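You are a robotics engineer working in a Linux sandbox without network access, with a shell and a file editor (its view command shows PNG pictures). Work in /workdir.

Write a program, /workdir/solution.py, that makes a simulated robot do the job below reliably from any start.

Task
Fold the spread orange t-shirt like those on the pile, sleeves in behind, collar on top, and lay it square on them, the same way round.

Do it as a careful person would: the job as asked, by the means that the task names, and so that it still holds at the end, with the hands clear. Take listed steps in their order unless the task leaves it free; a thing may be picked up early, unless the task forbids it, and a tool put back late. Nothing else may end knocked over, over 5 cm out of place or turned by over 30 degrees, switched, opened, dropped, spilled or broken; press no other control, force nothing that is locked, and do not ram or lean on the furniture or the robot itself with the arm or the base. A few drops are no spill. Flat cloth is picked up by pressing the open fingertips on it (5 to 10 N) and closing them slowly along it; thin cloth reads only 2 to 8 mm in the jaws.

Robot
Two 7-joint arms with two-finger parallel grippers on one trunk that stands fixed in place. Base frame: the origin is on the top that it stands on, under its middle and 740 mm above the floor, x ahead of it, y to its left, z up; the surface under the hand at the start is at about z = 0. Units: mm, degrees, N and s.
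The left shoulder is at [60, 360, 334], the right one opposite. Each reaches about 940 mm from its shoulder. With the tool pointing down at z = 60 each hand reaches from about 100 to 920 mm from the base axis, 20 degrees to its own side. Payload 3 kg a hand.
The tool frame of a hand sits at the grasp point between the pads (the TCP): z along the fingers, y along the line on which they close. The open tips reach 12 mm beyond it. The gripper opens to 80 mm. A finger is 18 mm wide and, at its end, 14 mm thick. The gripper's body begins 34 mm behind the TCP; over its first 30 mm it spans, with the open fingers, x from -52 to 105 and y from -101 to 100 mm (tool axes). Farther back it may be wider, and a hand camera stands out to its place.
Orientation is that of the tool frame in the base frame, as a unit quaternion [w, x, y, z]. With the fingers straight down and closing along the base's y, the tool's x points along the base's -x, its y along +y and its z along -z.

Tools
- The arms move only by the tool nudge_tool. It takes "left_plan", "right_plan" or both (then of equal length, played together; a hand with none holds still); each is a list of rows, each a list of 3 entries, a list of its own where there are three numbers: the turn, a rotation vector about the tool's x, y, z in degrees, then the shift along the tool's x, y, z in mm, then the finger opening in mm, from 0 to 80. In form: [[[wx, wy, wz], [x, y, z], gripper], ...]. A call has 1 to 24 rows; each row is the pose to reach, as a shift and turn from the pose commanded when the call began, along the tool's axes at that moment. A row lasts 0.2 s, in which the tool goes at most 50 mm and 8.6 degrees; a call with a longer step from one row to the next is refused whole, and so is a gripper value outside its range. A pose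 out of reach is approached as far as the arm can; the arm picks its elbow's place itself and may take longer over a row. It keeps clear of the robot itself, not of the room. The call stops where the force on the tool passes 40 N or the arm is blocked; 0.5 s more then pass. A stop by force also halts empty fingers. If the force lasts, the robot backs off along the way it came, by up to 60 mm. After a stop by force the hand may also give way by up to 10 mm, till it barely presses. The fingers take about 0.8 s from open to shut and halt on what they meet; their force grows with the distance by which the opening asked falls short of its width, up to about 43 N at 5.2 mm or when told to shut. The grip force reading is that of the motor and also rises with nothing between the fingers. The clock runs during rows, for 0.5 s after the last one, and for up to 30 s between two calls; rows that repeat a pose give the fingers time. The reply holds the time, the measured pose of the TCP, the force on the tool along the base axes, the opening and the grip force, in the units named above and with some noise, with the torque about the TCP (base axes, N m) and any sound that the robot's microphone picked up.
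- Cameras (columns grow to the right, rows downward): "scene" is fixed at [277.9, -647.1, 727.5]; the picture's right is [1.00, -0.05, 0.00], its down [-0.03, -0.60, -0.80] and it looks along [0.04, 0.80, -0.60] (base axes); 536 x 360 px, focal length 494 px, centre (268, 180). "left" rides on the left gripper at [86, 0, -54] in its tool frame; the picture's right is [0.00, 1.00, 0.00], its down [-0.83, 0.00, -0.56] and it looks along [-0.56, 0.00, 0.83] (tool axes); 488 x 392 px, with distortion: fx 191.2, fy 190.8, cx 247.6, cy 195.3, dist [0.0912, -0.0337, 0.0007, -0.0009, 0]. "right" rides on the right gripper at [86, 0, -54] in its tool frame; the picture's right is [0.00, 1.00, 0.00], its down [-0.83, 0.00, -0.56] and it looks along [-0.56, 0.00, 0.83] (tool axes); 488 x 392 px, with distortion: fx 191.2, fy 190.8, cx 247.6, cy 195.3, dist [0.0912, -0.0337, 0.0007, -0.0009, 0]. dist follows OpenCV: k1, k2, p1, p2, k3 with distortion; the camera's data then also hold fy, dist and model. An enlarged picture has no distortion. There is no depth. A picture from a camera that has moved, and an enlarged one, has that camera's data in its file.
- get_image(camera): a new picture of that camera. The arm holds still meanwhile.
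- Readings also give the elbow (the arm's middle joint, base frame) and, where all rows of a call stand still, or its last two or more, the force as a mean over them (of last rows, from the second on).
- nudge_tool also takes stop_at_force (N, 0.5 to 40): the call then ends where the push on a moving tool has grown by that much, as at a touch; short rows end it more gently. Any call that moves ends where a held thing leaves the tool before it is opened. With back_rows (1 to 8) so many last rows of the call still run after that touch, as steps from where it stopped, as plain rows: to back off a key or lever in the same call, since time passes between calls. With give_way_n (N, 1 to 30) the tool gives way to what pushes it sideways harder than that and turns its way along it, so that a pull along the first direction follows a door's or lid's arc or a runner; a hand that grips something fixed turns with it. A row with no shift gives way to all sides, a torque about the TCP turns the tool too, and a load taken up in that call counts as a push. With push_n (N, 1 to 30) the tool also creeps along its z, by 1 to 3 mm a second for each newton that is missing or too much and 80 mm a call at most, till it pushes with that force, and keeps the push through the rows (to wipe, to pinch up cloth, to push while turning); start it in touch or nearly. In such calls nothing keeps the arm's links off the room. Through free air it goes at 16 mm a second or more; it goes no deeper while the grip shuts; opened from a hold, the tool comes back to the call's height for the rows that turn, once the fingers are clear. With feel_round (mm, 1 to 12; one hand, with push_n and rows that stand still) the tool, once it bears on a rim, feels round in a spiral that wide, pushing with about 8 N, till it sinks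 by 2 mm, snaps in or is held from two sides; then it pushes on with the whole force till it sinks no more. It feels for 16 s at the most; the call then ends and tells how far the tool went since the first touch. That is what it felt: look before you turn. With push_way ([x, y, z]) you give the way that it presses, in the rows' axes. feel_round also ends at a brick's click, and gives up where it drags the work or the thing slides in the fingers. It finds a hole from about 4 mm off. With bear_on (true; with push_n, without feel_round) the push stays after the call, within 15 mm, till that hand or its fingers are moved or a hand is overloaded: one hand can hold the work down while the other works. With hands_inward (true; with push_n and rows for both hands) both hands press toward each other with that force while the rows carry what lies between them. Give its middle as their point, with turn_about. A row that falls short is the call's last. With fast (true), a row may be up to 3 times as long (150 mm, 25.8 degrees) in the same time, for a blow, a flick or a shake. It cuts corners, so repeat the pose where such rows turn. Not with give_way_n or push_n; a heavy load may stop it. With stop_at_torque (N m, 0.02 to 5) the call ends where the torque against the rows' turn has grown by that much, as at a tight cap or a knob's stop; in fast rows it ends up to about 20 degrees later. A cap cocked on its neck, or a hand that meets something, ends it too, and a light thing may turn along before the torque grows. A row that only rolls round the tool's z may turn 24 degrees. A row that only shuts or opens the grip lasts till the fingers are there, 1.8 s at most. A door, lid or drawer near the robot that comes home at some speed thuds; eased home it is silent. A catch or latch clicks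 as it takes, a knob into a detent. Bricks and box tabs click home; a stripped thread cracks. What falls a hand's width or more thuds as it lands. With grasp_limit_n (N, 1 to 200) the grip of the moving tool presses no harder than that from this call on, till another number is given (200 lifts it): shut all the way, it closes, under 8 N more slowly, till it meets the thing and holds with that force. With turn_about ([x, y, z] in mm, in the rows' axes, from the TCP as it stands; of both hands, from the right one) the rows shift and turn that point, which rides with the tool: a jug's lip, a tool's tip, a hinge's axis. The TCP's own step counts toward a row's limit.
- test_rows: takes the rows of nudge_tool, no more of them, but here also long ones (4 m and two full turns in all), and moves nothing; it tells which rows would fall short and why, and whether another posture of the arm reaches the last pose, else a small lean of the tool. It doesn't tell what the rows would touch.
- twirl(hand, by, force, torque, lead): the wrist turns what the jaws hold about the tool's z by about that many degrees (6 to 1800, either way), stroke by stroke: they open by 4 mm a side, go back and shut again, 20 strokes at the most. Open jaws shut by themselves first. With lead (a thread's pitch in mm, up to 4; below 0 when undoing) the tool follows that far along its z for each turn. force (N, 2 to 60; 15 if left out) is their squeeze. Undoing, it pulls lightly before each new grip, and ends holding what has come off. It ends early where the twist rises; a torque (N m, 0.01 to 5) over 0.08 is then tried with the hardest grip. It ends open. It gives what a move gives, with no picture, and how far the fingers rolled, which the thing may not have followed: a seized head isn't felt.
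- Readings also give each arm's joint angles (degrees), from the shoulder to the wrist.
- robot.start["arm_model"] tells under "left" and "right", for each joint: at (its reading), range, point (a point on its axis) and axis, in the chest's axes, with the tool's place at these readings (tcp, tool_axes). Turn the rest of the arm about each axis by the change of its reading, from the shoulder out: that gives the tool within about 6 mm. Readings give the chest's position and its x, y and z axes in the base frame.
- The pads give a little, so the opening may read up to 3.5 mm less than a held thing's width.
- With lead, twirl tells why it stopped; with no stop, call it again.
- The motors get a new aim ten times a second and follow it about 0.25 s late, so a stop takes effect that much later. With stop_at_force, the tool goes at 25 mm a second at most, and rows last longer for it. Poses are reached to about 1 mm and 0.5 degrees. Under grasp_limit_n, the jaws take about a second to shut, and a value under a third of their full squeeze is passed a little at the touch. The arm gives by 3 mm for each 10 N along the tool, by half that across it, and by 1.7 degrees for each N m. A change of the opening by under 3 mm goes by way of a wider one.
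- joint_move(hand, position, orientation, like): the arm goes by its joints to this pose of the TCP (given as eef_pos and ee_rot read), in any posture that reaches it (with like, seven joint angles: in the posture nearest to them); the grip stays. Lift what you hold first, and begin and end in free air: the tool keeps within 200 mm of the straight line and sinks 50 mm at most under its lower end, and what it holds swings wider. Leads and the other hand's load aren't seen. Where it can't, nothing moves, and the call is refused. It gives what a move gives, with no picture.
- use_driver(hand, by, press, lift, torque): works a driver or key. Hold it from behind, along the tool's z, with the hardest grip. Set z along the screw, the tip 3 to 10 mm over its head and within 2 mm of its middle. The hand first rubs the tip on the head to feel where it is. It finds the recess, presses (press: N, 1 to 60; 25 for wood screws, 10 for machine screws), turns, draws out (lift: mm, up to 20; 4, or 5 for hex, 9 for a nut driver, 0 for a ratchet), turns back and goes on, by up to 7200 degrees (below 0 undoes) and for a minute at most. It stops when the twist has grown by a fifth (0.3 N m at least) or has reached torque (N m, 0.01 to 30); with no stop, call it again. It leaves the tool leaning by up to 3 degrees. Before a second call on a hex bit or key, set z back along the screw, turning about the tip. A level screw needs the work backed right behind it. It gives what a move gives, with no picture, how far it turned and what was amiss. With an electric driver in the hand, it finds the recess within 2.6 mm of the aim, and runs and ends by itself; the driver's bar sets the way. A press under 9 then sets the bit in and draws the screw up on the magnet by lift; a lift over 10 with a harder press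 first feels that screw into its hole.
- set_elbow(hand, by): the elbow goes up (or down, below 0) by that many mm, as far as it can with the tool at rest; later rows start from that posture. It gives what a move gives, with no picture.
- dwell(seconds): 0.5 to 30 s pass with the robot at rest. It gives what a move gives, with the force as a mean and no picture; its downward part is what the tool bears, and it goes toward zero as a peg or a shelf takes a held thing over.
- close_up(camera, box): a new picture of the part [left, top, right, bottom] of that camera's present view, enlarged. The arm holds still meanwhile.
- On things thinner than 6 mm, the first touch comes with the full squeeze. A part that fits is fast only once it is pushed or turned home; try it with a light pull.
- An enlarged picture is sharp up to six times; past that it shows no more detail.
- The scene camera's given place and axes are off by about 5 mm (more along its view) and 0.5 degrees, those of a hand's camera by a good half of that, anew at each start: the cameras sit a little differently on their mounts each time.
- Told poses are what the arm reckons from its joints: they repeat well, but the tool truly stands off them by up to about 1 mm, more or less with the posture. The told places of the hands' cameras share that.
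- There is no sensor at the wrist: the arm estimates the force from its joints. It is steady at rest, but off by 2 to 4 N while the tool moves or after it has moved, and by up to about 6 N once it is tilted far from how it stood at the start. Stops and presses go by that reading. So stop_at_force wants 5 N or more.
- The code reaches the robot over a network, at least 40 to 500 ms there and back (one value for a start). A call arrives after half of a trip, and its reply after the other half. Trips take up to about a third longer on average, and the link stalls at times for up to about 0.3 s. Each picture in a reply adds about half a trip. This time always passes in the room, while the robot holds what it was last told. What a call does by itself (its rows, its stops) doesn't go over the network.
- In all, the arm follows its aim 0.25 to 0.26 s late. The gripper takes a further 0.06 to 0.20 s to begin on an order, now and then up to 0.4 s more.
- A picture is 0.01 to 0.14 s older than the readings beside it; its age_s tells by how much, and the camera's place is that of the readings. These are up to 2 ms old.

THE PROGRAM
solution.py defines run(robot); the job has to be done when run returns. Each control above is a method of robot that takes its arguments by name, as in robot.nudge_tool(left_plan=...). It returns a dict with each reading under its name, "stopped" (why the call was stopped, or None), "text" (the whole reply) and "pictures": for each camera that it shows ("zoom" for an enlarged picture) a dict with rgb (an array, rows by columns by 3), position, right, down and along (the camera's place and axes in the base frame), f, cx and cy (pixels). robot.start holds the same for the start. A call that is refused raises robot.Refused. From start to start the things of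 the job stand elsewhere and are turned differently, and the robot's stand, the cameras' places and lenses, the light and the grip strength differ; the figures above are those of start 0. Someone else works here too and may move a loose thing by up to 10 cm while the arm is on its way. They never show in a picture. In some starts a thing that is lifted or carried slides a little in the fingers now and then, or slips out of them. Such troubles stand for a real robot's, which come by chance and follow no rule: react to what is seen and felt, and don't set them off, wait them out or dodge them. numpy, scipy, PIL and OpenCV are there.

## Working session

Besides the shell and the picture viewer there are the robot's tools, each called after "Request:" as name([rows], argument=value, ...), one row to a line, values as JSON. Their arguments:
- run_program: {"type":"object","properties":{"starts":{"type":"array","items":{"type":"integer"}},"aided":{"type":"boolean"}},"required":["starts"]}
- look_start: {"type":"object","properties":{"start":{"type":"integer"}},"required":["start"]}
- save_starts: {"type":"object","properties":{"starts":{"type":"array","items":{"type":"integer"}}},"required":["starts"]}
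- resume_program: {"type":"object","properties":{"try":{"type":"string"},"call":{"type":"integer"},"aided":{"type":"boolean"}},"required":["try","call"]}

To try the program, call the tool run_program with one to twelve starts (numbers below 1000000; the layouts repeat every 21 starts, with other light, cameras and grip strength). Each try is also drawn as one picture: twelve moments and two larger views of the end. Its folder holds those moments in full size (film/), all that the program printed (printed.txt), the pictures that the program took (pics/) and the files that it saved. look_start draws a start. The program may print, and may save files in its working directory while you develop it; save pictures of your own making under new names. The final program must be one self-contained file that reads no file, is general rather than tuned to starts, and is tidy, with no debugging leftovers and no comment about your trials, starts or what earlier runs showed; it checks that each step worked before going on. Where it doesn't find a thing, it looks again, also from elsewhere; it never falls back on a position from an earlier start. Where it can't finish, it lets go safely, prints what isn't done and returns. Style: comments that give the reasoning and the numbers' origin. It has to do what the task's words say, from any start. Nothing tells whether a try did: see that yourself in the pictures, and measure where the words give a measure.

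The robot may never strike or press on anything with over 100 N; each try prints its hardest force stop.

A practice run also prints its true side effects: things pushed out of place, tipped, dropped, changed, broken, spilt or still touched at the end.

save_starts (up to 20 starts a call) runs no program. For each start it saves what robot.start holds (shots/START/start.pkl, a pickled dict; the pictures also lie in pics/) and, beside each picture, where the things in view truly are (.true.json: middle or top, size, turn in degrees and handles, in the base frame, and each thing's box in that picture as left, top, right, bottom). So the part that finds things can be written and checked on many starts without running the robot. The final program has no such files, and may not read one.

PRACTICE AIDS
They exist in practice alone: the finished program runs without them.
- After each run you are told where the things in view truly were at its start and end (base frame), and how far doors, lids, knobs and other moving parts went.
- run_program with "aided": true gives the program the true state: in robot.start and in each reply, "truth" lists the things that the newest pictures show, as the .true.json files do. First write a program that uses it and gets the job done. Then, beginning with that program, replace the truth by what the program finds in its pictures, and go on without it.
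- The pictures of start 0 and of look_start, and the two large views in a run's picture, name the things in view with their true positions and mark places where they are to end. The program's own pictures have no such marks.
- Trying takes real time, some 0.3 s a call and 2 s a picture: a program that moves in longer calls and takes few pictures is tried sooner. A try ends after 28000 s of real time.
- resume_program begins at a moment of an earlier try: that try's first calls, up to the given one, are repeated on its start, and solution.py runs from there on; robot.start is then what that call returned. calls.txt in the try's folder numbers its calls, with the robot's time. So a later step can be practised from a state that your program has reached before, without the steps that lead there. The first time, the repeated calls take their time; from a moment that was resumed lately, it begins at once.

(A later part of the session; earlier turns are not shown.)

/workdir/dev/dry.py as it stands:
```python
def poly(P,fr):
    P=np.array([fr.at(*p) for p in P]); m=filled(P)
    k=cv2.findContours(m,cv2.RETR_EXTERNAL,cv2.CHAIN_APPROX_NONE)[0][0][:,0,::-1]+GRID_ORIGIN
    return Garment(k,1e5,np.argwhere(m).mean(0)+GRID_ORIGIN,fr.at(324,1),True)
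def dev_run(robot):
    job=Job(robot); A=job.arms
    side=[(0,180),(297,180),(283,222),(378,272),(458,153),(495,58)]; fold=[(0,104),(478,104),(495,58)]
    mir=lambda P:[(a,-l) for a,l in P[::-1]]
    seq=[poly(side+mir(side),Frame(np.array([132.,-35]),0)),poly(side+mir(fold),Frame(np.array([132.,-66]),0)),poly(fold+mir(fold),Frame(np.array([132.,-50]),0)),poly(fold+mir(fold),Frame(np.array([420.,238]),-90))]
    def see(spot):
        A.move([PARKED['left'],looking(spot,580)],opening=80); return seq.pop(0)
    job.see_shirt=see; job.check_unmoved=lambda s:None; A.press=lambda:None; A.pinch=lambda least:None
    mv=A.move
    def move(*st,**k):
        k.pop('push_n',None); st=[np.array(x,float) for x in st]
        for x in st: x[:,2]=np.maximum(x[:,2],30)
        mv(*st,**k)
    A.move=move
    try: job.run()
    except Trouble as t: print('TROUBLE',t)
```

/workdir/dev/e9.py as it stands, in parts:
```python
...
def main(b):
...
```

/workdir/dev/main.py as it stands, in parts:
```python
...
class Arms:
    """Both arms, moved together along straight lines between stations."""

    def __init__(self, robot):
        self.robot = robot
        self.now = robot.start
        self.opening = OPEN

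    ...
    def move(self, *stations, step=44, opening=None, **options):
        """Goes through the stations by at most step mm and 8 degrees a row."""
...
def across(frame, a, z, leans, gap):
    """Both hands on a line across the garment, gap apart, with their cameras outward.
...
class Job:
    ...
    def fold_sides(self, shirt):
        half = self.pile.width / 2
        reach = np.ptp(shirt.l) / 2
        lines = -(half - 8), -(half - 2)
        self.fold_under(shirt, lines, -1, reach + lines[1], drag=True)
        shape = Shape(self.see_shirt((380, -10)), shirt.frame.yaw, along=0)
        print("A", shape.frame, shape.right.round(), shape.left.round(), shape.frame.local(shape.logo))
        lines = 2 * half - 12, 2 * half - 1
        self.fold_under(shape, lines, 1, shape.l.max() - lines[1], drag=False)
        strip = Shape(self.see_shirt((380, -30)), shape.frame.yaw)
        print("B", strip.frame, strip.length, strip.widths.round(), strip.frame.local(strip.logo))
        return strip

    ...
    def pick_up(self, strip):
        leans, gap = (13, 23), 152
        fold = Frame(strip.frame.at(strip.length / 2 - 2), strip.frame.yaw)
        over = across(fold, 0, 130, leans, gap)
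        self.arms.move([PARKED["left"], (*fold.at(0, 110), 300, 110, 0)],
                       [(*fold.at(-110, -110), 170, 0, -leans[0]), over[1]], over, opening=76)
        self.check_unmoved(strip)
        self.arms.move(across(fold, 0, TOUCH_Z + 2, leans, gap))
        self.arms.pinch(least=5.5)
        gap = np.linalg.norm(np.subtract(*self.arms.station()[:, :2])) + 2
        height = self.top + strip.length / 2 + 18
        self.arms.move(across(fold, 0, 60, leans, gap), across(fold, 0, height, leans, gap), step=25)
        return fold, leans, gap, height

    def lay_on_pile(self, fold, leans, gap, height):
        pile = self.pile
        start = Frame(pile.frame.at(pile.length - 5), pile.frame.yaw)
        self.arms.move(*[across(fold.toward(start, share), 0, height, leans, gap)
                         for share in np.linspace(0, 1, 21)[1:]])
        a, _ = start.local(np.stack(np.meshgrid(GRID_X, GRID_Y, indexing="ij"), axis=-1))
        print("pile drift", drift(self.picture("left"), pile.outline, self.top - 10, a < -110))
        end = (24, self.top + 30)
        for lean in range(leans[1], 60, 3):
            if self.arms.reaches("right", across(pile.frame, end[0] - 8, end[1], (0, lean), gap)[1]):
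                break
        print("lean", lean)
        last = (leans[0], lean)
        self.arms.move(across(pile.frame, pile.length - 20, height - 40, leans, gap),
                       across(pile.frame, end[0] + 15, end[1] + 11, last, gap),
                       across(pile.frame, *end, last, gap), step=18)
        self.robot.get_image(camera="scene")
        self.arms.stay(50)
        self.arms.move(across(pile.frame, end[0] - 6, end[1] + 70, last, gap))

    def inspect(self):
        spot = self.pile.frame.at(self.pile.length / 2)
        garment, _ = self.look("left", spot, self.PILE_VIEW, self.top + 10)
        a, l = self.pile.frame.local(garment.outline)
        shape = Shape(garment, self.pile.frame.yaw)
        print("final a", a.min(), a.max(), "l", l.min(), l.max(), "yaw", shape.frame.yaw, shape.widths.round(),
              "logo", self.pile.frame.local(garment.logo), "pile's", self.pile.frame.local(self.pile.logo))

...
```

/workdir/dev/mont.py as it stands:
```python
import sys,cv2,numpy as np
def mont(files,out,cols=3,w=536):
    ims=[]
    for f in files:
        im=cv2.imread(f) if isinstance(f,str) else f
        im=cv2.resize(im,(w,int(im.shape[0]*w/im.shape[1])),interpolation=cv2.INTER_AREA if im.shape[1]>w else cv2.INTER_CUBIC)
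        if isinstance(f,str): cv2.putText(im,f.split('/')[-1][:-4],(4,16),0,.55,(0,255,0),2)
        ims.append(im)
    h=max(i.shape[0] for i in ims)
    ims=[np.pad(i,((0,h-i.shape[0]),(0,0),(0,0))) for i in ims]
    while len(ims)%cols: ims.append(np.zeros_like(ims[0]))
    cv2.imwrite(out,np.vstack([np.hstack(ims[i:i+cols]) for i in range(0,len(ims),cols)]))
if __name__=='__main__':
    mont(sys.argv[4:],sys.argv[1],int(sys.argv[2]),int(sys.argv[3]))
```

```bash
cd /workdir; F=""; for s in 106 118 122 128 131 135; do F="$F $(ls runs/016_start$s/pics/*zoom.png | tail -1)"; done; python3 dev/mont.py dev/m.png 3 560 $F; for s in 106 118 122 128 131 135; do echo == $s; grep -v '^\[' runs/016_start$s/printed.txt | tr -d '\n' | sed 's/np.float64//g; s/\(pile\|shirt\|A Frame\|B Frame\|T Frame\|final\|lean\)/\n\1/g' | cut -c1-420; echo; done
```

```text
== 106
left camera off by [-2.7 -0. ]right camera off by [0.2 1.3]
pile: 240 x 210 mm, 36 high, middle [438.6 447.6], yaw -179.1
shirt: 495 long, hem [ 51.9 -48.7], yaw -9.2
shirt: 492 long, hem [132.5 -38.2], yaw 0.3
A Frame(origin=array([ 127.20898287, -167.4223802 ]), yaw=(-0.5979592896590344)) [-0. -1.  0.  0.  0. -0. -0. -0.  0.  0.  1.  1. -0.  0.  0.  0.  1. -0. -0. -1. -2. -1. -1. -0.  1.] [276. 276. 277. 277. 278. 279. 279. 279. 280. 280. 282. 282. 282. 283. 283. 331. 344. 356. 368. 379. 378. 354. 327. 297. 265.] ((327.8435190751191), (106.94338450776219))
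B Frame(origin=array([128.60693436, -59.58894334]), yaw=(1.5955701305756596)) 494.1593006366035 [206. 206. 206. 205. 206. 206. 206. 208. 207. 208. 209. 209. 210. 210. 211. 209. 209. 209. 210. 211. 211. 212. 212. 212. 212.] ((328.1334751938355), (3.749716269255477))
T Frame(origin=array([417.03401086, 234.25942645]), yaw=(-89.55785485141254)) 493.88947404915666 [207. 207. 207. 207. 207. 207. 207. 208. 208. 209. 208. 208. 210. 210. 210. 210. 208. 210. 210. 211. 212. 213. 213. 213. 213.] ((327.38493554542487), (4.186115705771179))
pile drift [ 2. -4.]
lean 35
final a -14.315508394437002 236.78091042148287 l -126.80255455478512 125.88220682692844 yaw -178.34290228303456 [215. 215. 212. 208. 213. 218. 220. 221. 223. 224. 226. 229. 230. 233. 234. 236. 237. 240. 241. 244. 246. 249. 249. 250. 250.] logo ((73.0415987351927), (5.117252921885294)) 
pile's ((69.59785479881825), (8.026170580560066))

== 118
left camera off by [5.5 0.6]right camera off by [0.8 4.8]
pile: 235 x 206 mm, 32 high, middle [439.  448.5], yaw -179.2
shirt: 496 long, hem [ 69.  -45.5], yaw 10.1
shirt: 494 long, hem [132.4 -32.6], yaw -0.4
A Frame(origin=array([ 127.3079492 , -165.47495333]), yaw=(-0.5876284162334682)) [ 2. -0.  0.  0.  0. -0. -0. -0. -1. -1. -0. -0. -0.  0. -1.  0.  1.  1. -0.  0.  0. -0. -0. -0.  0.] [278. 278. 278. 278. 278. 279. 279. 279. 279. 278. 280. 280. 280. 280. 279. 324. 337. 348. 359. 370. 376. 356. 327. 297. 265.] ((327.9369046142657), (102.20180996685824))
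B Frame(origin=array([127.7569271 , -53.76988886]), yaw=(0.16150987392830907)) 495.4039513958468 [204. 206. 207. 207. 207. 207. 208. 208. 210. 211. 211. 211. 211. 211. 210. 209. 207. 207. 208. 209. 210. 212. 212. 211. 211.] ((328.63839439408133), (-0.7518827802969981))
T Frame(origin=array([416.04747767, 236.87649053]), yaw=(-89.39531765397685)) 496.49213785408307 [204. 205. 206. 206. 206. 206. 207. 207. 207. 208. 208. 208. 208. 208. 208. 207. 206. 207. 208. 209. 210. 212. 213. 214. 213.] ((328.29730454855894), (-0.4919516341638064))
pile drift [ 0. -6.]
lean 35
final a -13.926038676105 234.59853825650103 l -123.87823105547622 126.53023487172601 yaw -175.41287223066124 [205. 204. 207. 209. 209. 213. 216. 221. 226. 229. 231. 234. 235. 238. 239. 242. 244. 245. 246. 246. 247. 247. 245. 243. 240.] logo ((71.62869113184392), (-6.656592675826881)) 
pile's ((67.22423924385016), (7.627190686314819))

== 122
left camera off by [2.  1.6]right camera off by [0.5 1.4]
pile: 238 x 210 mm, 32 high, middle [438.4 447.8], yaw -179.4
shirt: 493 long, hem [ 81.1 -45.2], yaw -4.2
shirt: 493 long, hem [131.6 -38.6], yaw 0.5
A Frame(origin=array([ 128., -172.]), yaw=(-3.0604030744298437e-16)) [1. 1. 1. 1. 1. 0. 0. 0. 0. 0. 0. 0. 0. 0. 0. 0. 0. 1. 0. 0. 0. 0. 1. 2. 2.] [277. 278. 278. 278. 278. 278. 278. 279. 278. 279. 279. 279. 279. 279. 279. 324. 336. 346. 358. 369. 376. 355. 326. 297. 264.] ((326.3879994431296), (102.33467910343872))
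B Frame(origin=array([131.08435013, -62.95066312]), yaw=(1.2690027592504083)) 492.3222598934031 [203. 205. 206. 206. 207. 207. 207. 207. 207. 208. 207. 207. 206. 207. 207. 206. 206. 206. 207. 209. 210. 212. 212. 212. 210.] ((326.0047622583816), (0.7349616301682016))
T Frame(origin=array([418.69832559, 233.73551418]), yaw=(-89.66549251306533)) 492.0850266351921 [204. 205. 205. 205. 206. 206. 207. 207. 207. 207. 206. 206. 206. 206. 206. 206. 206. 206. 207. 209. 211. 212. 213. 213. 211.] ((325.8689636348941), (0.8254033457998333))
pile drift [ 2. -6.]
lean 32
final a -14.835962330004683 235.8142540554532 l -126.33525943046698 123.26399126057721 yaw -178.27950686330536 [209. 209. 211. 214. 216. 217. 219. 221. 223. 225. 228. 231. 233. 237. 240. 242. 243. 243. 243. 242. 242. 242. 242. 240. 240.] logo ((72.11348971163775), (-2.5675565151144646)) 
pile's ((68.05512656769757), (8.100698251432636))

== 128
left camera off by [-0.3 -0.4]right camera off by [-3.8 -1.1]
pile: 243 x 213 mm, 29 high, middle [437.8 447.8], yaw -179.6
shirt: 493 long, hem [ 62.4 -43.5], yaw 5.6
shirt: 491 long, hem [133.  -34.5], yaw 0.0
A Frame(origin=array([ 126.97862404, -167.59651021]), yaw=(-0.43936105649405843)) [-0.  1.  0.  0.  0. -1. -0. -0. -0. -0.  0.  0.  0.  1. -0. -0. -0.  0.  0. -1. -1. -1. -0.  1.  3.] [277. 277. 277. 277. 278. 278. 279. 280. 280. 280. 280. 280. 281. 282. 282. 329. 341. 352. 363. 375. 378. 355. 327. 299. 265.] ((327.1557797496367), (106.09738666832543))
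B Frame(origin=array([128.31360321, -55.60902689]), yaw=(0.8126515882877402)) 494.0212266754981 [216. 217. 217. 216. 215. 215. 214. 215. 215. 214. 213. 213. 213. 212. 212. 211. 210. 211. 211. 212. 214. 214. 213. 213. 211.] ((328.9164434354437), (3.4833936604869735))
T Frame(origin=array([417.7799871 , 234.66643227]), yaw=(-89.7904852553006)) 493.49207068551254 [217. 217. 216. 217. 216. 215. 215. 214. 213. 213. 212. 212. 212. 212. 212. 212. 211. 211. 212. 214. 215. 216. 215. 215. 213.] ((325.5166885898973), (4.249825441050685))
pile drift [ 6. -8.]
lean 32
final a -17.715841421497316 236.83516084261674 l -128.50730763234003 127.44504139966 yaw -178.76584892238066 [217. 218. 218. 221. 226. 229. 231. 234. 237. 239. 240. 241. 244. 246. 248. 250. 252. 253. 254. 254. 254. 254. 254. 253. 250.] logo ((74.37951579978981), (2.162843198455929)) 
pile's ((70.05144851057041), (7.863574687320373))

== 131
left camera off by [-1.5 -2.7]right camera off by [-0.6  2.3]
pile: 239 x 209 mm, 39 high, middle [436.  446.9], yaw -179.3
shirt: 497 long, hem [107.3 -50.9], yaw 9.0
shirt: 496 long, hem [132.3 -31.5], yaw -0.3
A Frame(origin=array([ 127.88091894, -166.79582229]), yaw=(-0.46112307791811735)) [ 1.  0.  0.  0.  1.  1. -0. -0. -1. -1. -1. -0. -0. -1. -0. -1.  0.  0.  1. -0. -0. -0.  0.  0.  0.] [279. 279. 279. 279. 280. 280. 280. 280. 280. 280. 280. 281. 281. 281. 280. 325. 337. 347. 360. 371. 378. 360. 329. 300. 266.] ((328.77747750063105), (101.94958085497161))
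B Frame(origin=array([132.63376353, -48.03325075]), yaw=(-0.442999776644053)) 493.9646162746297 [198. 199. 201. 201. 202. 202. 203. 203. 203. 204. 204. 205. 205. 205. 206. 206. 206. 207. 208. 210. 212. 212. 212. 213. 211.] ((327.7500163289396), (-1.2865301415166155))
T Frame(origin=array([419., 236.]), yaw=(-90.0)) 495.0 [198. 199. 200. 200. 202. 203. 203. 203. 204. 204. 204. 205. 205. 205. 206. 206. 206. 207. 209. 212. 213. 215. 214. 215. 214.] ((328.3558017020127), (-0.6105632851546261))
pile drift [ 2. -2.]
lean 32
final a -14.748955717738562 244.98264084646036 l -117.86069335072719 123.37221238742764 yaw -178.64831449157649 [207. 206. 205. 207. 209. 210. 213. 215. 216. 220. 222. 223. 226. 228. 229. 229. 232. 234. 237. 239. 241. 241. 240. 240. 238.] logo ((77.3583078412561), (2.9749466478960085)) 
pile's ((70.96189957682341), (8.368443846238552))

== 135
left camera off by [-1.3  4.4]right camera off by [0.2 1.3]
pile: 234 x 206 mm, 40 high, middle [438.4 447.9], yaw -179.3
shirt: 499 long, hem [ 41.7 -36.9], yaw -5.5
shirt: 496 long, hem [134.  -36.5], yaw 0.0
A Frame(origin=array([ 128.59481339, -158.27869188]), yaw=(-1.708403524245003)) [-1. -0.  0. -0.  0. -0.  0. -0.  0.  1.  0.  1.  0.  1.  0.  0.  1. -1. -1. -1. -2. -2. -0.  0. -0.] [268. 270. 269. 270. 270. 271. 271. 272. 272. 273. 274. 274. 275. 275. 276. 325. 337. 348. 360. 372. 372. 346. 317. 288. 258.] ((328.6607719268836), (97.45993225216806))
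B Frame(origin=array([129.99355574, -43.97169484]), yaw=(-1.2102941687645739)) 497.4171728043721 [207. 208. 207. 207. 206. 207. 207. 208. 208. 208. 208. 209. 209. 210. 209. 210. 208. 210. 210. 211. 212. 211. 210. 208. 207.] ((329.28568982099006), (-5.944539826330059))
T Frame(origin=array([418.9668974 , 240.58395746]), yaw=(-89.73226466015255)) 499.3123055523254 [209. 209. 207. 207. 207. 207. 206. 207. 207. 207. 208. 208. 208. 208. 208. 208. 208. 209. 210. 211. 211. 211. 210. 209. 209.] ((330.3812266912382), (-4.807190188523158))
pile drift [-2.  0.]
lean 32
final a -14.953481878378197 236.68858877796995 l -133.45822189164386 126.39967226573827 yaw -178.56546252984887 [206. 208. 209. 208. 208. 213. 216. 217. 220. 224. 228. 233. 236. 240. 243. 246. 249. 252. 255. 256. 256. 256. 252. 244. 236.] logo ((76.01223316725103), (-10.51991750821372)) 
pile's ((66.49824699955917), (7.682488641402749))
```

View /workdir/dev/m.png

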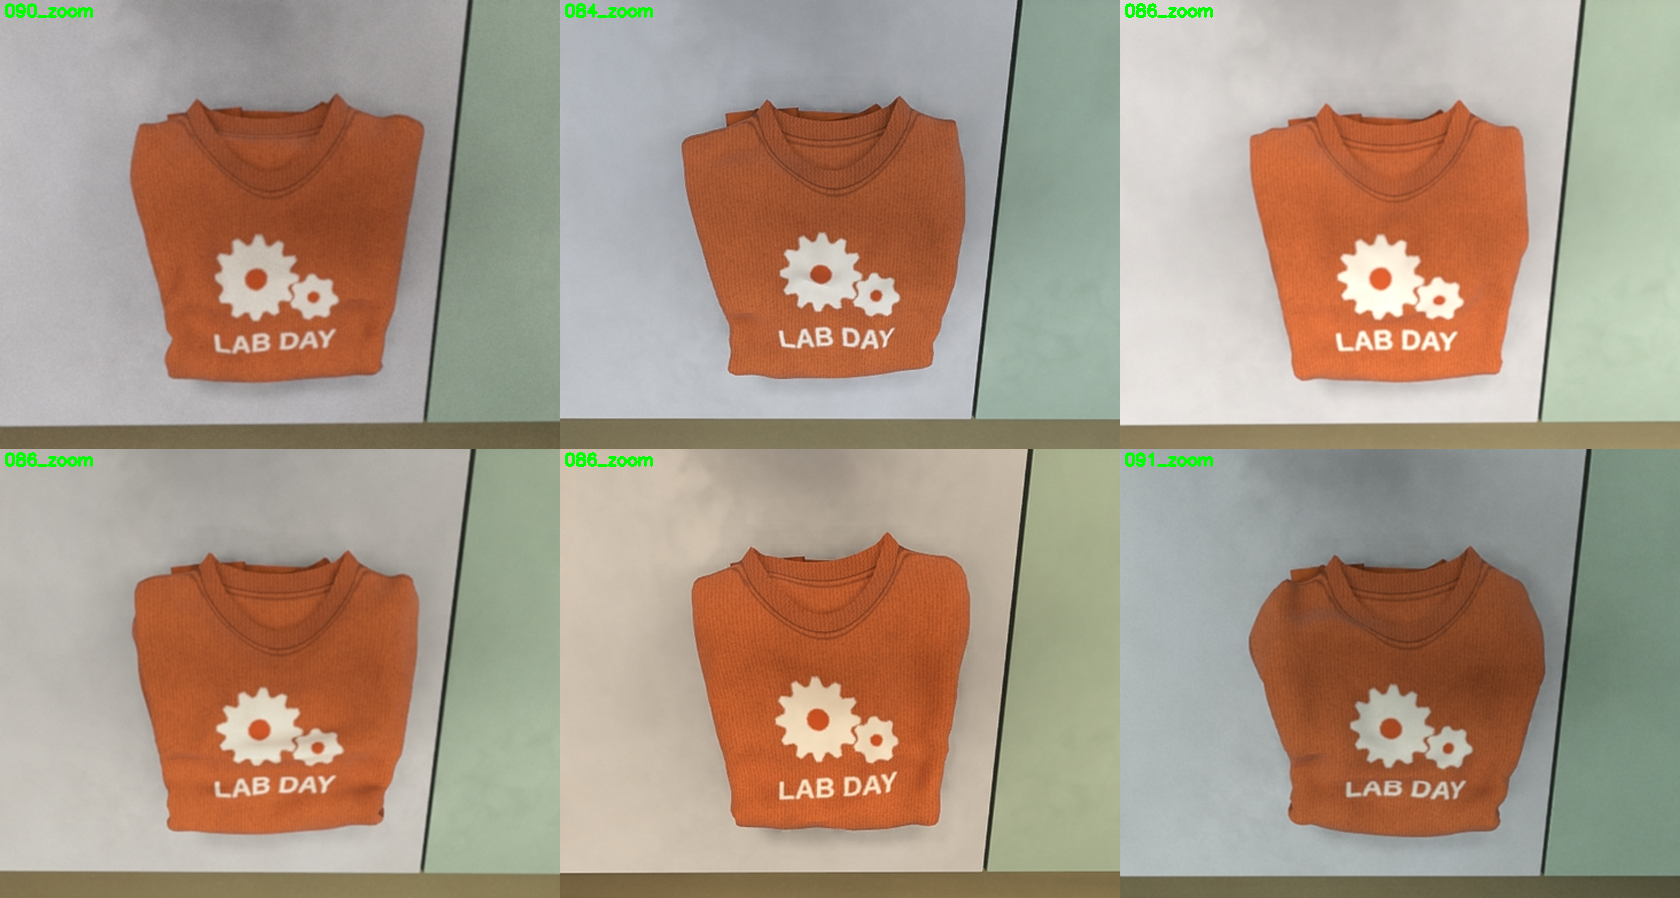

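```bash
cd /workdir; grep -v truth runs/016_start106/printed.txt | cut -c1-60 | sed -n 20,34p; grep -v truth runs/016_start135/printed.txt | cut -c1-220 | sed -n 6,60p
python3 - <<'EOF'
s=open('dev/main.py').read()
s=s.replace('''    def __init__(self, robot):
        self.robot = robot
        self.arms = Arms(robot)''','''    GAP, LEANS, SHIFT, EXTRA = 152, (13, 23), 9, 0
    TRIM_A, TRIM_B = (8, 2), (12, 1)

    def __init__(self, robot):
        self.robot = robot
        self.arms = Arms(robot)''')
s=s.replace("lines = -(half - 8), -(half - 2)","lines = np.array(self.TRIM_A) - half")
s=s.replace("lines = 2 * half - 12, 2 * half - 1","lines = 2 * half - np.array(self.TRIM_B)")
s=s.replace("leans, gap = (13, 23), 152","leans, gap = self.LEANS, self.GAP")
s=s.replace("strip.length / 2 - 2)","strip.length / 2 + self.SHIFT)")
s=s.replace('''        self.arms.move(across(fold, 0, 60, leans, gap), across(fold, 0, height, leans, gap), step=25)''','''        first, leans = leans, np.add(leans, self.EXTRA)
        self.arms.move(across(fold, 0, 60, first, gap), across(fold, 0, height, leans, gap), step=25)''')
s=s.replace("end = (24, self.top + 30)","end = (30, self.top + 38)")
s=s.replace("self.top + 10)","self.top + 26)")
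s=s.replace("strip.length / 2 + 18","strip.length / 2 + 24")
open('dev/main.py','w').write(s)
EOF
cat > dev/var.py <<'EOF'
HEMS=[(96.5,-28.5),(52.5,-50),(63.5,-43.5),(118,-55.5),(60,-70),(109.5,-52),(51.5,-47),(106.5,-24),(47.5,-20.5),(43.5,-38.5),(84,-25),(35.5,-25),(95.5,-19.5),(71,-44.5),(48.5,-26),(44.5,-69),(117.5,-38.5),(81,-45),(102,-31.5),(62.5,-19),(52,-44.5)]
_run2=run
def run(robot):
    T=[t for t in robot.start['truth'] if 'own_corners' in t][0]; c=np.array(T['own_corners'])[:2,:2].mean(0)
    lay=int(np.argmin(np.linalg.norm(np.array(HEMS)-c,axis=1)))
    print('VARIANT',lay,VARS.get(lay))
    for k,v in VARS.get(lay,{}).items(): setattr(Job,k,v)
    _run2(robot)
EOF
(cat dev/main.py dev/hook.py dev/dry.py dev/var.py; echo "VARS={0:dict(GAP=120,LEANS=(22,24)),1:dict(GAP=108,LEANS=(24,24)),2:dict(GAP=134,LEANS=(17,24)),3:dict(GAP=120,LEANS=(17,24))}") > solution.py
```

```text
[22] rows=1 P t=42.2 real=214  | [150, -136, 15] F7.0 w5.1 g
[23] rows=11  t=45.0 real=251  | [147, 26, 189] F-0.2 w4.8 g
[24] rows=15  t=48.7 real=293  | [149, -153, 24] F0.8 w5.1 g
[25] rows=1  t=49.7 real=304  | [149, -153, 24] F0.5 w29.9 g
[26] rows=2  t=50.9 real=313  | [148, -153, 79] F0.0 w29.9 g
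[27] rows=13  t=54.1 real=317  | [459, 281, 278] F0.7 w79.6 
A Frame(origin=array([ 127.20898287, -167.4223802 ]), yaw=np
 -0. -1. -2. -1. -1. -0.  1.] [276. 276. 277. 277. 278. 279.
 283. 331. 344. 356. 368. 379. 378. 354. 327. 297. 265.] (np
[29] rows=12  t=57.6 real=323  | [148, 31, 108] F-0.3 w36.4 
[31] rows=3  t=59.1 real=328  | [147, 30, 18] F1.3 w36.4 g0.
[32] rows=3 P t=60.4 real=343  | [147, 30, 15] F5.8 w36.4 g0
[33] rows=1 P t=63.4 real=391  | [147, 29, 15] F3.5 w3.4 g40
[34] rows=11  t=66.2 real=432  | [144, -130, 189] F0.5 w3.4 
[35] rows=14  t=69.7 real=476  | [145, 32, 28] F1.0 w3.4 g40
pile: 234 x 206 mm, 40 high, middle [438.4 447.9], yaw -179.3
shirt: 499 long, hem [ 41.7 -36.9], yaw -5.5
[8] rows=13  t=17.1 real=20  | [468, 208, 222] F1.1 w29.7 g0.2 J[26, -6, -4, 142, -5, 52, -21] | [374, -124, 311] F1.4 w30.2 g0.1 J[23, -23, 16, 144, 0, 64, -46]
[9] rows=12  t=20.3 real=24  | [495, 53, 112] F2.4 w29.7 g0.1 J[35, 18, 0, 131, 1, 30, 29] | [469, -212, 110] F3.8 w30.2 g0.1 J[8, 7, 11, 150, -3, 23, 28]
[11] rows=3  t=22.2 real=32  | [495, 55, 18] F0.4 w29.7 g0.1 J[37, 32, -2, 128, 2, 20, 28] | [470, -212, 19] F3.0 w30.2 g0.1 J[13, 24, 5, 146, -13, 10, 34]
[12] rows=3 P t=23.6 real=51  | [495, 55, 15] F3.9 w29.7 g0.1 J[37, 32, -1, 128, 2, 20, 28] | [470, -212, 16] F3.4 w30.2 g0.1 J[13, 24, 4, 146, -13, 10, 35]
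[13] rows=3 P t=25.0 real=69  | [495, 55, 15] F7.3 w29.7 g0.1 J[37, 32, -1, 128, 2, 19, 28] | [470, -212, 15] F5.4 w30.2 g0.0 J[13, 24, 4, 146, -13, 9, 34]
[14] rows=10 P t=27.7 real=104  | [574, 97, 15] F3.4 w30.0 g0.6 J[30, 37, -2, 119, 3, 24, 25] | [574, -169, 15] F7.1 w30.2 g0.1 J[12, 34, 8, 124, -11, 22, 29]
[15] rows=2  t=28.9 real=114  | [574, 99, 73] F-1.1 w29.7 g0.0 J[30, 29, -3, 121, 3, 30, 25] | [573, -169, 73] F2.0 w30.2 g0.1 J[10, 26, 10, 127, -9, 28, 27]
[16] rows=11  t=32.6 real=118  | [460, 280, 280] F-0.1 w79.9 g0.0 J[21, -20, -9, 148, -4, 52, 14] | [447, -32, 502] F0.9 w79.9 g0.0 J[15, 1, 21, 91, 10, 103, 37]
shirt: 496 long, hem [134.  -36.5], yaw 0.0
[18] rows=14  t=37.4 real=123  | [150, -132, 109] F0.9 w36.2 g0.2 J[54, 17, 24, 137, -4, 29, 80] | [591, -136, 111] F1.1 w35.9 g0.0 J[10, 25, 12, 121, -9, 35, 29]
[20] rows=3  t=39.4 real=131  | [149, -131, 18] F0.7 w36.2 g0.1 J[60, 30, 17, 134, -12, 18, 86] | [593, -137, 18] F-0.4 w35.9 g0.1 J[13, 37, 9, 118, -13, 26, 31]
[21] rows=3 P t=40.9 real=146  | [149, -131, 15] F6.5 w36.2 g0.1 J[60, 31, 16, 134, -12, 18, 86] | [594, -137, 15] F8.0 w35.9 g0.1 J[13, 38, 9, 118, -12, 25, 31]
[22] rows=1 P t=46.6 real=231  | [149, -132, 15] F5.5 w5.1 g6.1 J[60, 31, 17, 134, -12, 18, 85] | [594, -137, 15] F7.2 w3.2 g32.6 J[13, 37, 9, 118, -12, 25, 31]
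[23] rows=11  t=49.6 real=272  | [147, 34, 192] F0.2 w5.1 g5.3 J[50, -24, 27, 164, 24, 41, 56] | [595, 27, 190] F1.6 w3.2 g32.4 J[23, 29, 14, 100, -8, 52, 41]
[24] rows=15  t=53.4 real=321  | [148, -150, 24] F-0.1 w5.1 g5.6 J[58, 32, 18, 131, -14, 21, 87] | [594, -156, 24] F1.4 w3.2 g31.6 J[12, 35, 8, 120, -11, 26, 29]
[25] rows=1  t=54.7 real=338  | [148, -149, 24] F0.6 w30.0 g0.1 J[58, 32, 18, 131, -14, 21, 87] | [595, -156, 24] F0.7 w30.2 g0.0 J[12, 35, 8, 120, -11, 26, 29]
[26] rows=2  t=55.9 real=348  | [148, -149, 79] F0.5 w30.0 g0.1 J[55, 23, 23, 133, -9, 27, 84] | [594, -157, 80] F1.6 w30.2 g0.1 J[10, 28, 10, 122, -9, 30, 27]
[27] rows=13  t=60.0 real=353  | [460, 279, 280] F1.9 w79.9 g0.1 J[15, -20, -4, 148, -2, 52, 12] | [446, -9, 502] F1.2 w79.9 g0.1 J[17, 4, 22, 88, 10, 103, 40]
A Frame(origin=array([ 128.59481339, -158.27869188]), yaw=np.float64(-1.708403524245003)) [-1. -0.  0. -0.  0. -0.  0. -0.  0.  1.  0.  1.  0.  1.  0.  0.  1. -1.
 -1. -1. -2. -2. -0.  0. -0.] [268. 270. 269. 270. 270. 271. 271. 272. 272. 273. 274. 274. 275. 275.
 276. 325. 337. 348. 360. 372. 372. 346. 317. 288. 258.] (np.float64(328.6607719268836), np.float64(97.45993225216806))
[29] rows=12  t=63.8 real=358  | [153, 34, 109] F0.9 w36.5 g0.0 J[44, -5, 32, 166, 21, 22, 56] | [592, 34, 109] F1.5 w35.6 g0.1 J[22, 37, 16, 101, -14, 44, 46]
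[31] rows=3  t=65.8 real=366  | [152, 35, 18] F1.6 w36.5 g0.0 J[54, 18, 15, 162, -6, 2, 73] | [594, 32, 19] F2.1 w35.6 g0.1 J[24, 47, 13, 98, -16, 36, 48]
[32] rows=3 P t=67.2 real=387  | [152, 34, 16] F3.5 w36.5 g0.0 J[54, 19, 15, 162, -6, 2, 73] | [594, 33, 15] F4.1 w35.6 g0.8 J[24, 48, 13, 98, -16, 36, 48]
[33] rows=3 P t=68.5 real=406  | [152, 35, 16] F3.1 w36.5 g0.0 J[55, 19, 14, 162, -6, 2, 73] | [594, 33, 15] F6.5 w35.6 g0.4 J[24, 48, 13, 98, -16, 36, 49]
[34] rows=3 P t=69.9 real=426  | [152, 34, 16] F5.1 w36.2 g0.0 J[55, 19, 14, 162, -6, 2, 73] | [594, 33, 15] F6.8 w35.6 g0.0 J[24, 48, 13, 98, -16, 36, 49]
[35] rows=1 P t=75.7 real=512  | [152, 34, 15] F7.4 w3.5 g37.8 J[55, 19, 14, 162, -6, 1, 73] | [594, 33, 15] F6.8 w3.8 g14.3 J[25, 48, 12, 98, -16, 36, 49]
[36] rows=10  t=78.4 real=591  | [146, -122, 187] F-0.7 w3.5 g38.1 J[46, 4, 33, 138, 4, 40, 73] | [590, -126, 185] F0.5 w3.8 g14.9 J[8, 17, 16, 120, -7, 44, 30]
[37] rows=14  t=82.0 real=697  | [150, 39, 28] F1.9 w3.5 g37.8 J[50, 16, 19, 164, -7, 3, 73] | [594, 36, 28] F0.8 w3.8 g14.9 J[25, 47, 12, 98, -15, 37, 48]
[38] rows=1  t=83.4 real=730  | [150, 38, 28] F2.1 w30.5 g0.0 J[50, 16, 19, 164, -6, 3, 73] | [594, 36, 28] F0.8 w29.7 g0.0 J[25, 46, 12, 98, -15, 37, 48]
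[39] rows=2  t=84.5 real=745  | [150, 38, 83] F-1.0 w30.5 g0.0 J[31, 1, 44, 166, 16, 14, 58] | [594, 36, 82] F0.3 w29.7 g0.1 J[24, 40, 14, 100, -13, 41, 46]
[40] rows=11  t=87.5 real=748  | [460, 278, 282] F-0.3 w79.7 g0.1 J[2, -21, 9, 148, 4, 53, 9] | [445, -29, 503] F0.1 w79.4 g0.1 J[16, 1, 21, 91, 10, 103, 38]
B Frame(origin=array([129.99355574, -43.97169484]), yaw=np.float64(-1.2102941687645739)) 497.4171728043721 [207. 208. 207. 207. 206. 207. 207. 208. 208. 208. 208. 209. 209. 210.
 209. 210. 208. 210. 210. 211. 212. 211. 210. 208. 207.] (np.float64(329.28568982099006), np.float64(-5.944539826330059))
[42] rows=13  t=91.5 real=755  | [331, 59, 189] F0.7 w79.7 g0.0 J[17, -12, 33, 154, 10, 36, 41] | [559, -29, 299] F2.2 w79.4 g0.1 J[12, 11, 22, 110, -5, 60, -53]
[43] rows=12  t=94.8 real=759  | [200, -46, 110] F0.1 w79.7 g0.1 J[26, 9, 42, 151, -15, 23, 81] | [556, -53, 110] F2.9 w79.4 g0.1 J[1, 29, 31, 119, -24, 38, -131]
[45] rows=3  t=96.6 real=768  | [200, -46, 20] F1.0 w79.7 g0.1 J[42, 26, 21, 145, -40, 14, 100] | [558, -53, 21] F2.9 w79.4 g0.2 J[6, 40, 24, 116, -32, 30, -126]
[46] rows=3 P t=98.0 real=794  | [200, -46, 17] F3.8 w79.9 g0.0 J[43, 26, 20, 145, -42, 13, 100] | [558, -53, 18] F3.9 w79.4 g0.0 J[6, 41, 24, 116, -32, 30, -126]
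[47] rows=20 P t=102.8 real=896  | [419, 169, 17] F5.6 w79.9 g0.1 J[-9, 26, 26, 147, -53, 14, -23] | [421, -189, 17] F9.2 w79.4 g0.3 J[19, 22, 4, 153, -14, 6, -54]
[48] rows=2  t=103.9 real=912  | [420, 170, 85] F-0.3 w79.7 g0.2 J[-26, 14, 47, 153, -30, 20, -40] | [419, -189, 84] F0.0 w79.4 g0.1 J[12, 8, 13, 156, -6, 17, -60]
[49] rows=13  t=108.1 real=917  | [460, 280, 280] F-1.1 w79.7 g0.1 J[-40, -32, 50, 147, 28, 57, -11] | [484, -9, 503] F0.3 w79.4 g0.1 J[18, 10, 20, 80, 8, 105, 39]
T Frame(origin=array([418.9668974 , 240.58395746]), yaw=np.float64(-89.73226466015255)) 499.3123055523254 [209. 209. 207. 207. 207. 207. 206. 207. 207. 207. 208. 208. 208. 208.
 208. 208. 208. 209. 210. 211. 211. 211. 210. 209. 209.] (np.float64(330.3812266912382), np.float64(-4.807190188523158))
[51] rows=14  t=112.1 real=924  | [459, 280, 280] F-0.1 w75.6 g0.1 J[-40, -32, 50, 147, 28, 58, -10] | [528, -8, 313] F3.3 w76.4 g0.1 J[14, 8, 25, 112, -6, 61, -62]
[52] rows=14  t=116.4 real=930  | [345, -8, 132] F-1.7 w75.6 g0.1 J[-41, -39, 104, 145, 57, 31, 18] | [494, -6, 131] F0.8 w76.4 g0.1 J[6, 32, 32, 109, -3, 62, -142]
[54] rows=3  t=119.1 real=954  | [344, -6, 22] F1.1 w75.6 g0.0 J[-61, -47, 131, 138, 76, 21, 6] | [497, -6, 22] F3.4 w75.6 g0.0 J[10, 45, 28, 107, -9, 52, -140]
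[55] rows=3 P t=120.5 real=984  | [345, -7, 19] F4.9 w75.6 g0.1 J[-62, -47, 131, 138, 77, 21, 6] | [496, -7, 20] F4.9 w75.6 g0.1 J[10, 45, 28, 107, -9, 52, -140]
[56] rows=1 P t=123.3 real=1044  | [346, -8, 18] F8.0 w6.8 g28.5 J[-62, -47, 131, 137, 76, 21, 6] | [495, -6, 19] F7.1 w7.3 g29.2 J[9, 45, 28, 107, -9, 51, -140]
[57] rows=12  t=126.4 real=1095  | [343, -6, 306] F-1.9 w6.8 g28.6 J[-17, -45, 68, 141, 39, 56, 25] | [495, -6, 306] F-1.7 w7.3 g28.3 J[1, 18, 38, 101, 3, 83, -142]
[58] rows=20  t=131.9 real=1220  | [326, 522, 308] F1.3 w6.5 g28.9 J[-11, -41, -25, 156, -5, 69, -116] | [329, 370, 309] F-0.3 w7.0 g27.1 J[50, 34, 23, 83, -6, 43, -20]
pile drift [-2.  0.]
lean 32
[64] rows=20  t=138.2 real=1329  | [532, 524, 72] F4.1 w6.5 g28.4 J[3, 24, -23, 132, 38, 36, -141] | [531, 373, 70] F2.0 w7.0 g28.0 J[44, 79, 26, 42, -4, 37, -44]
```

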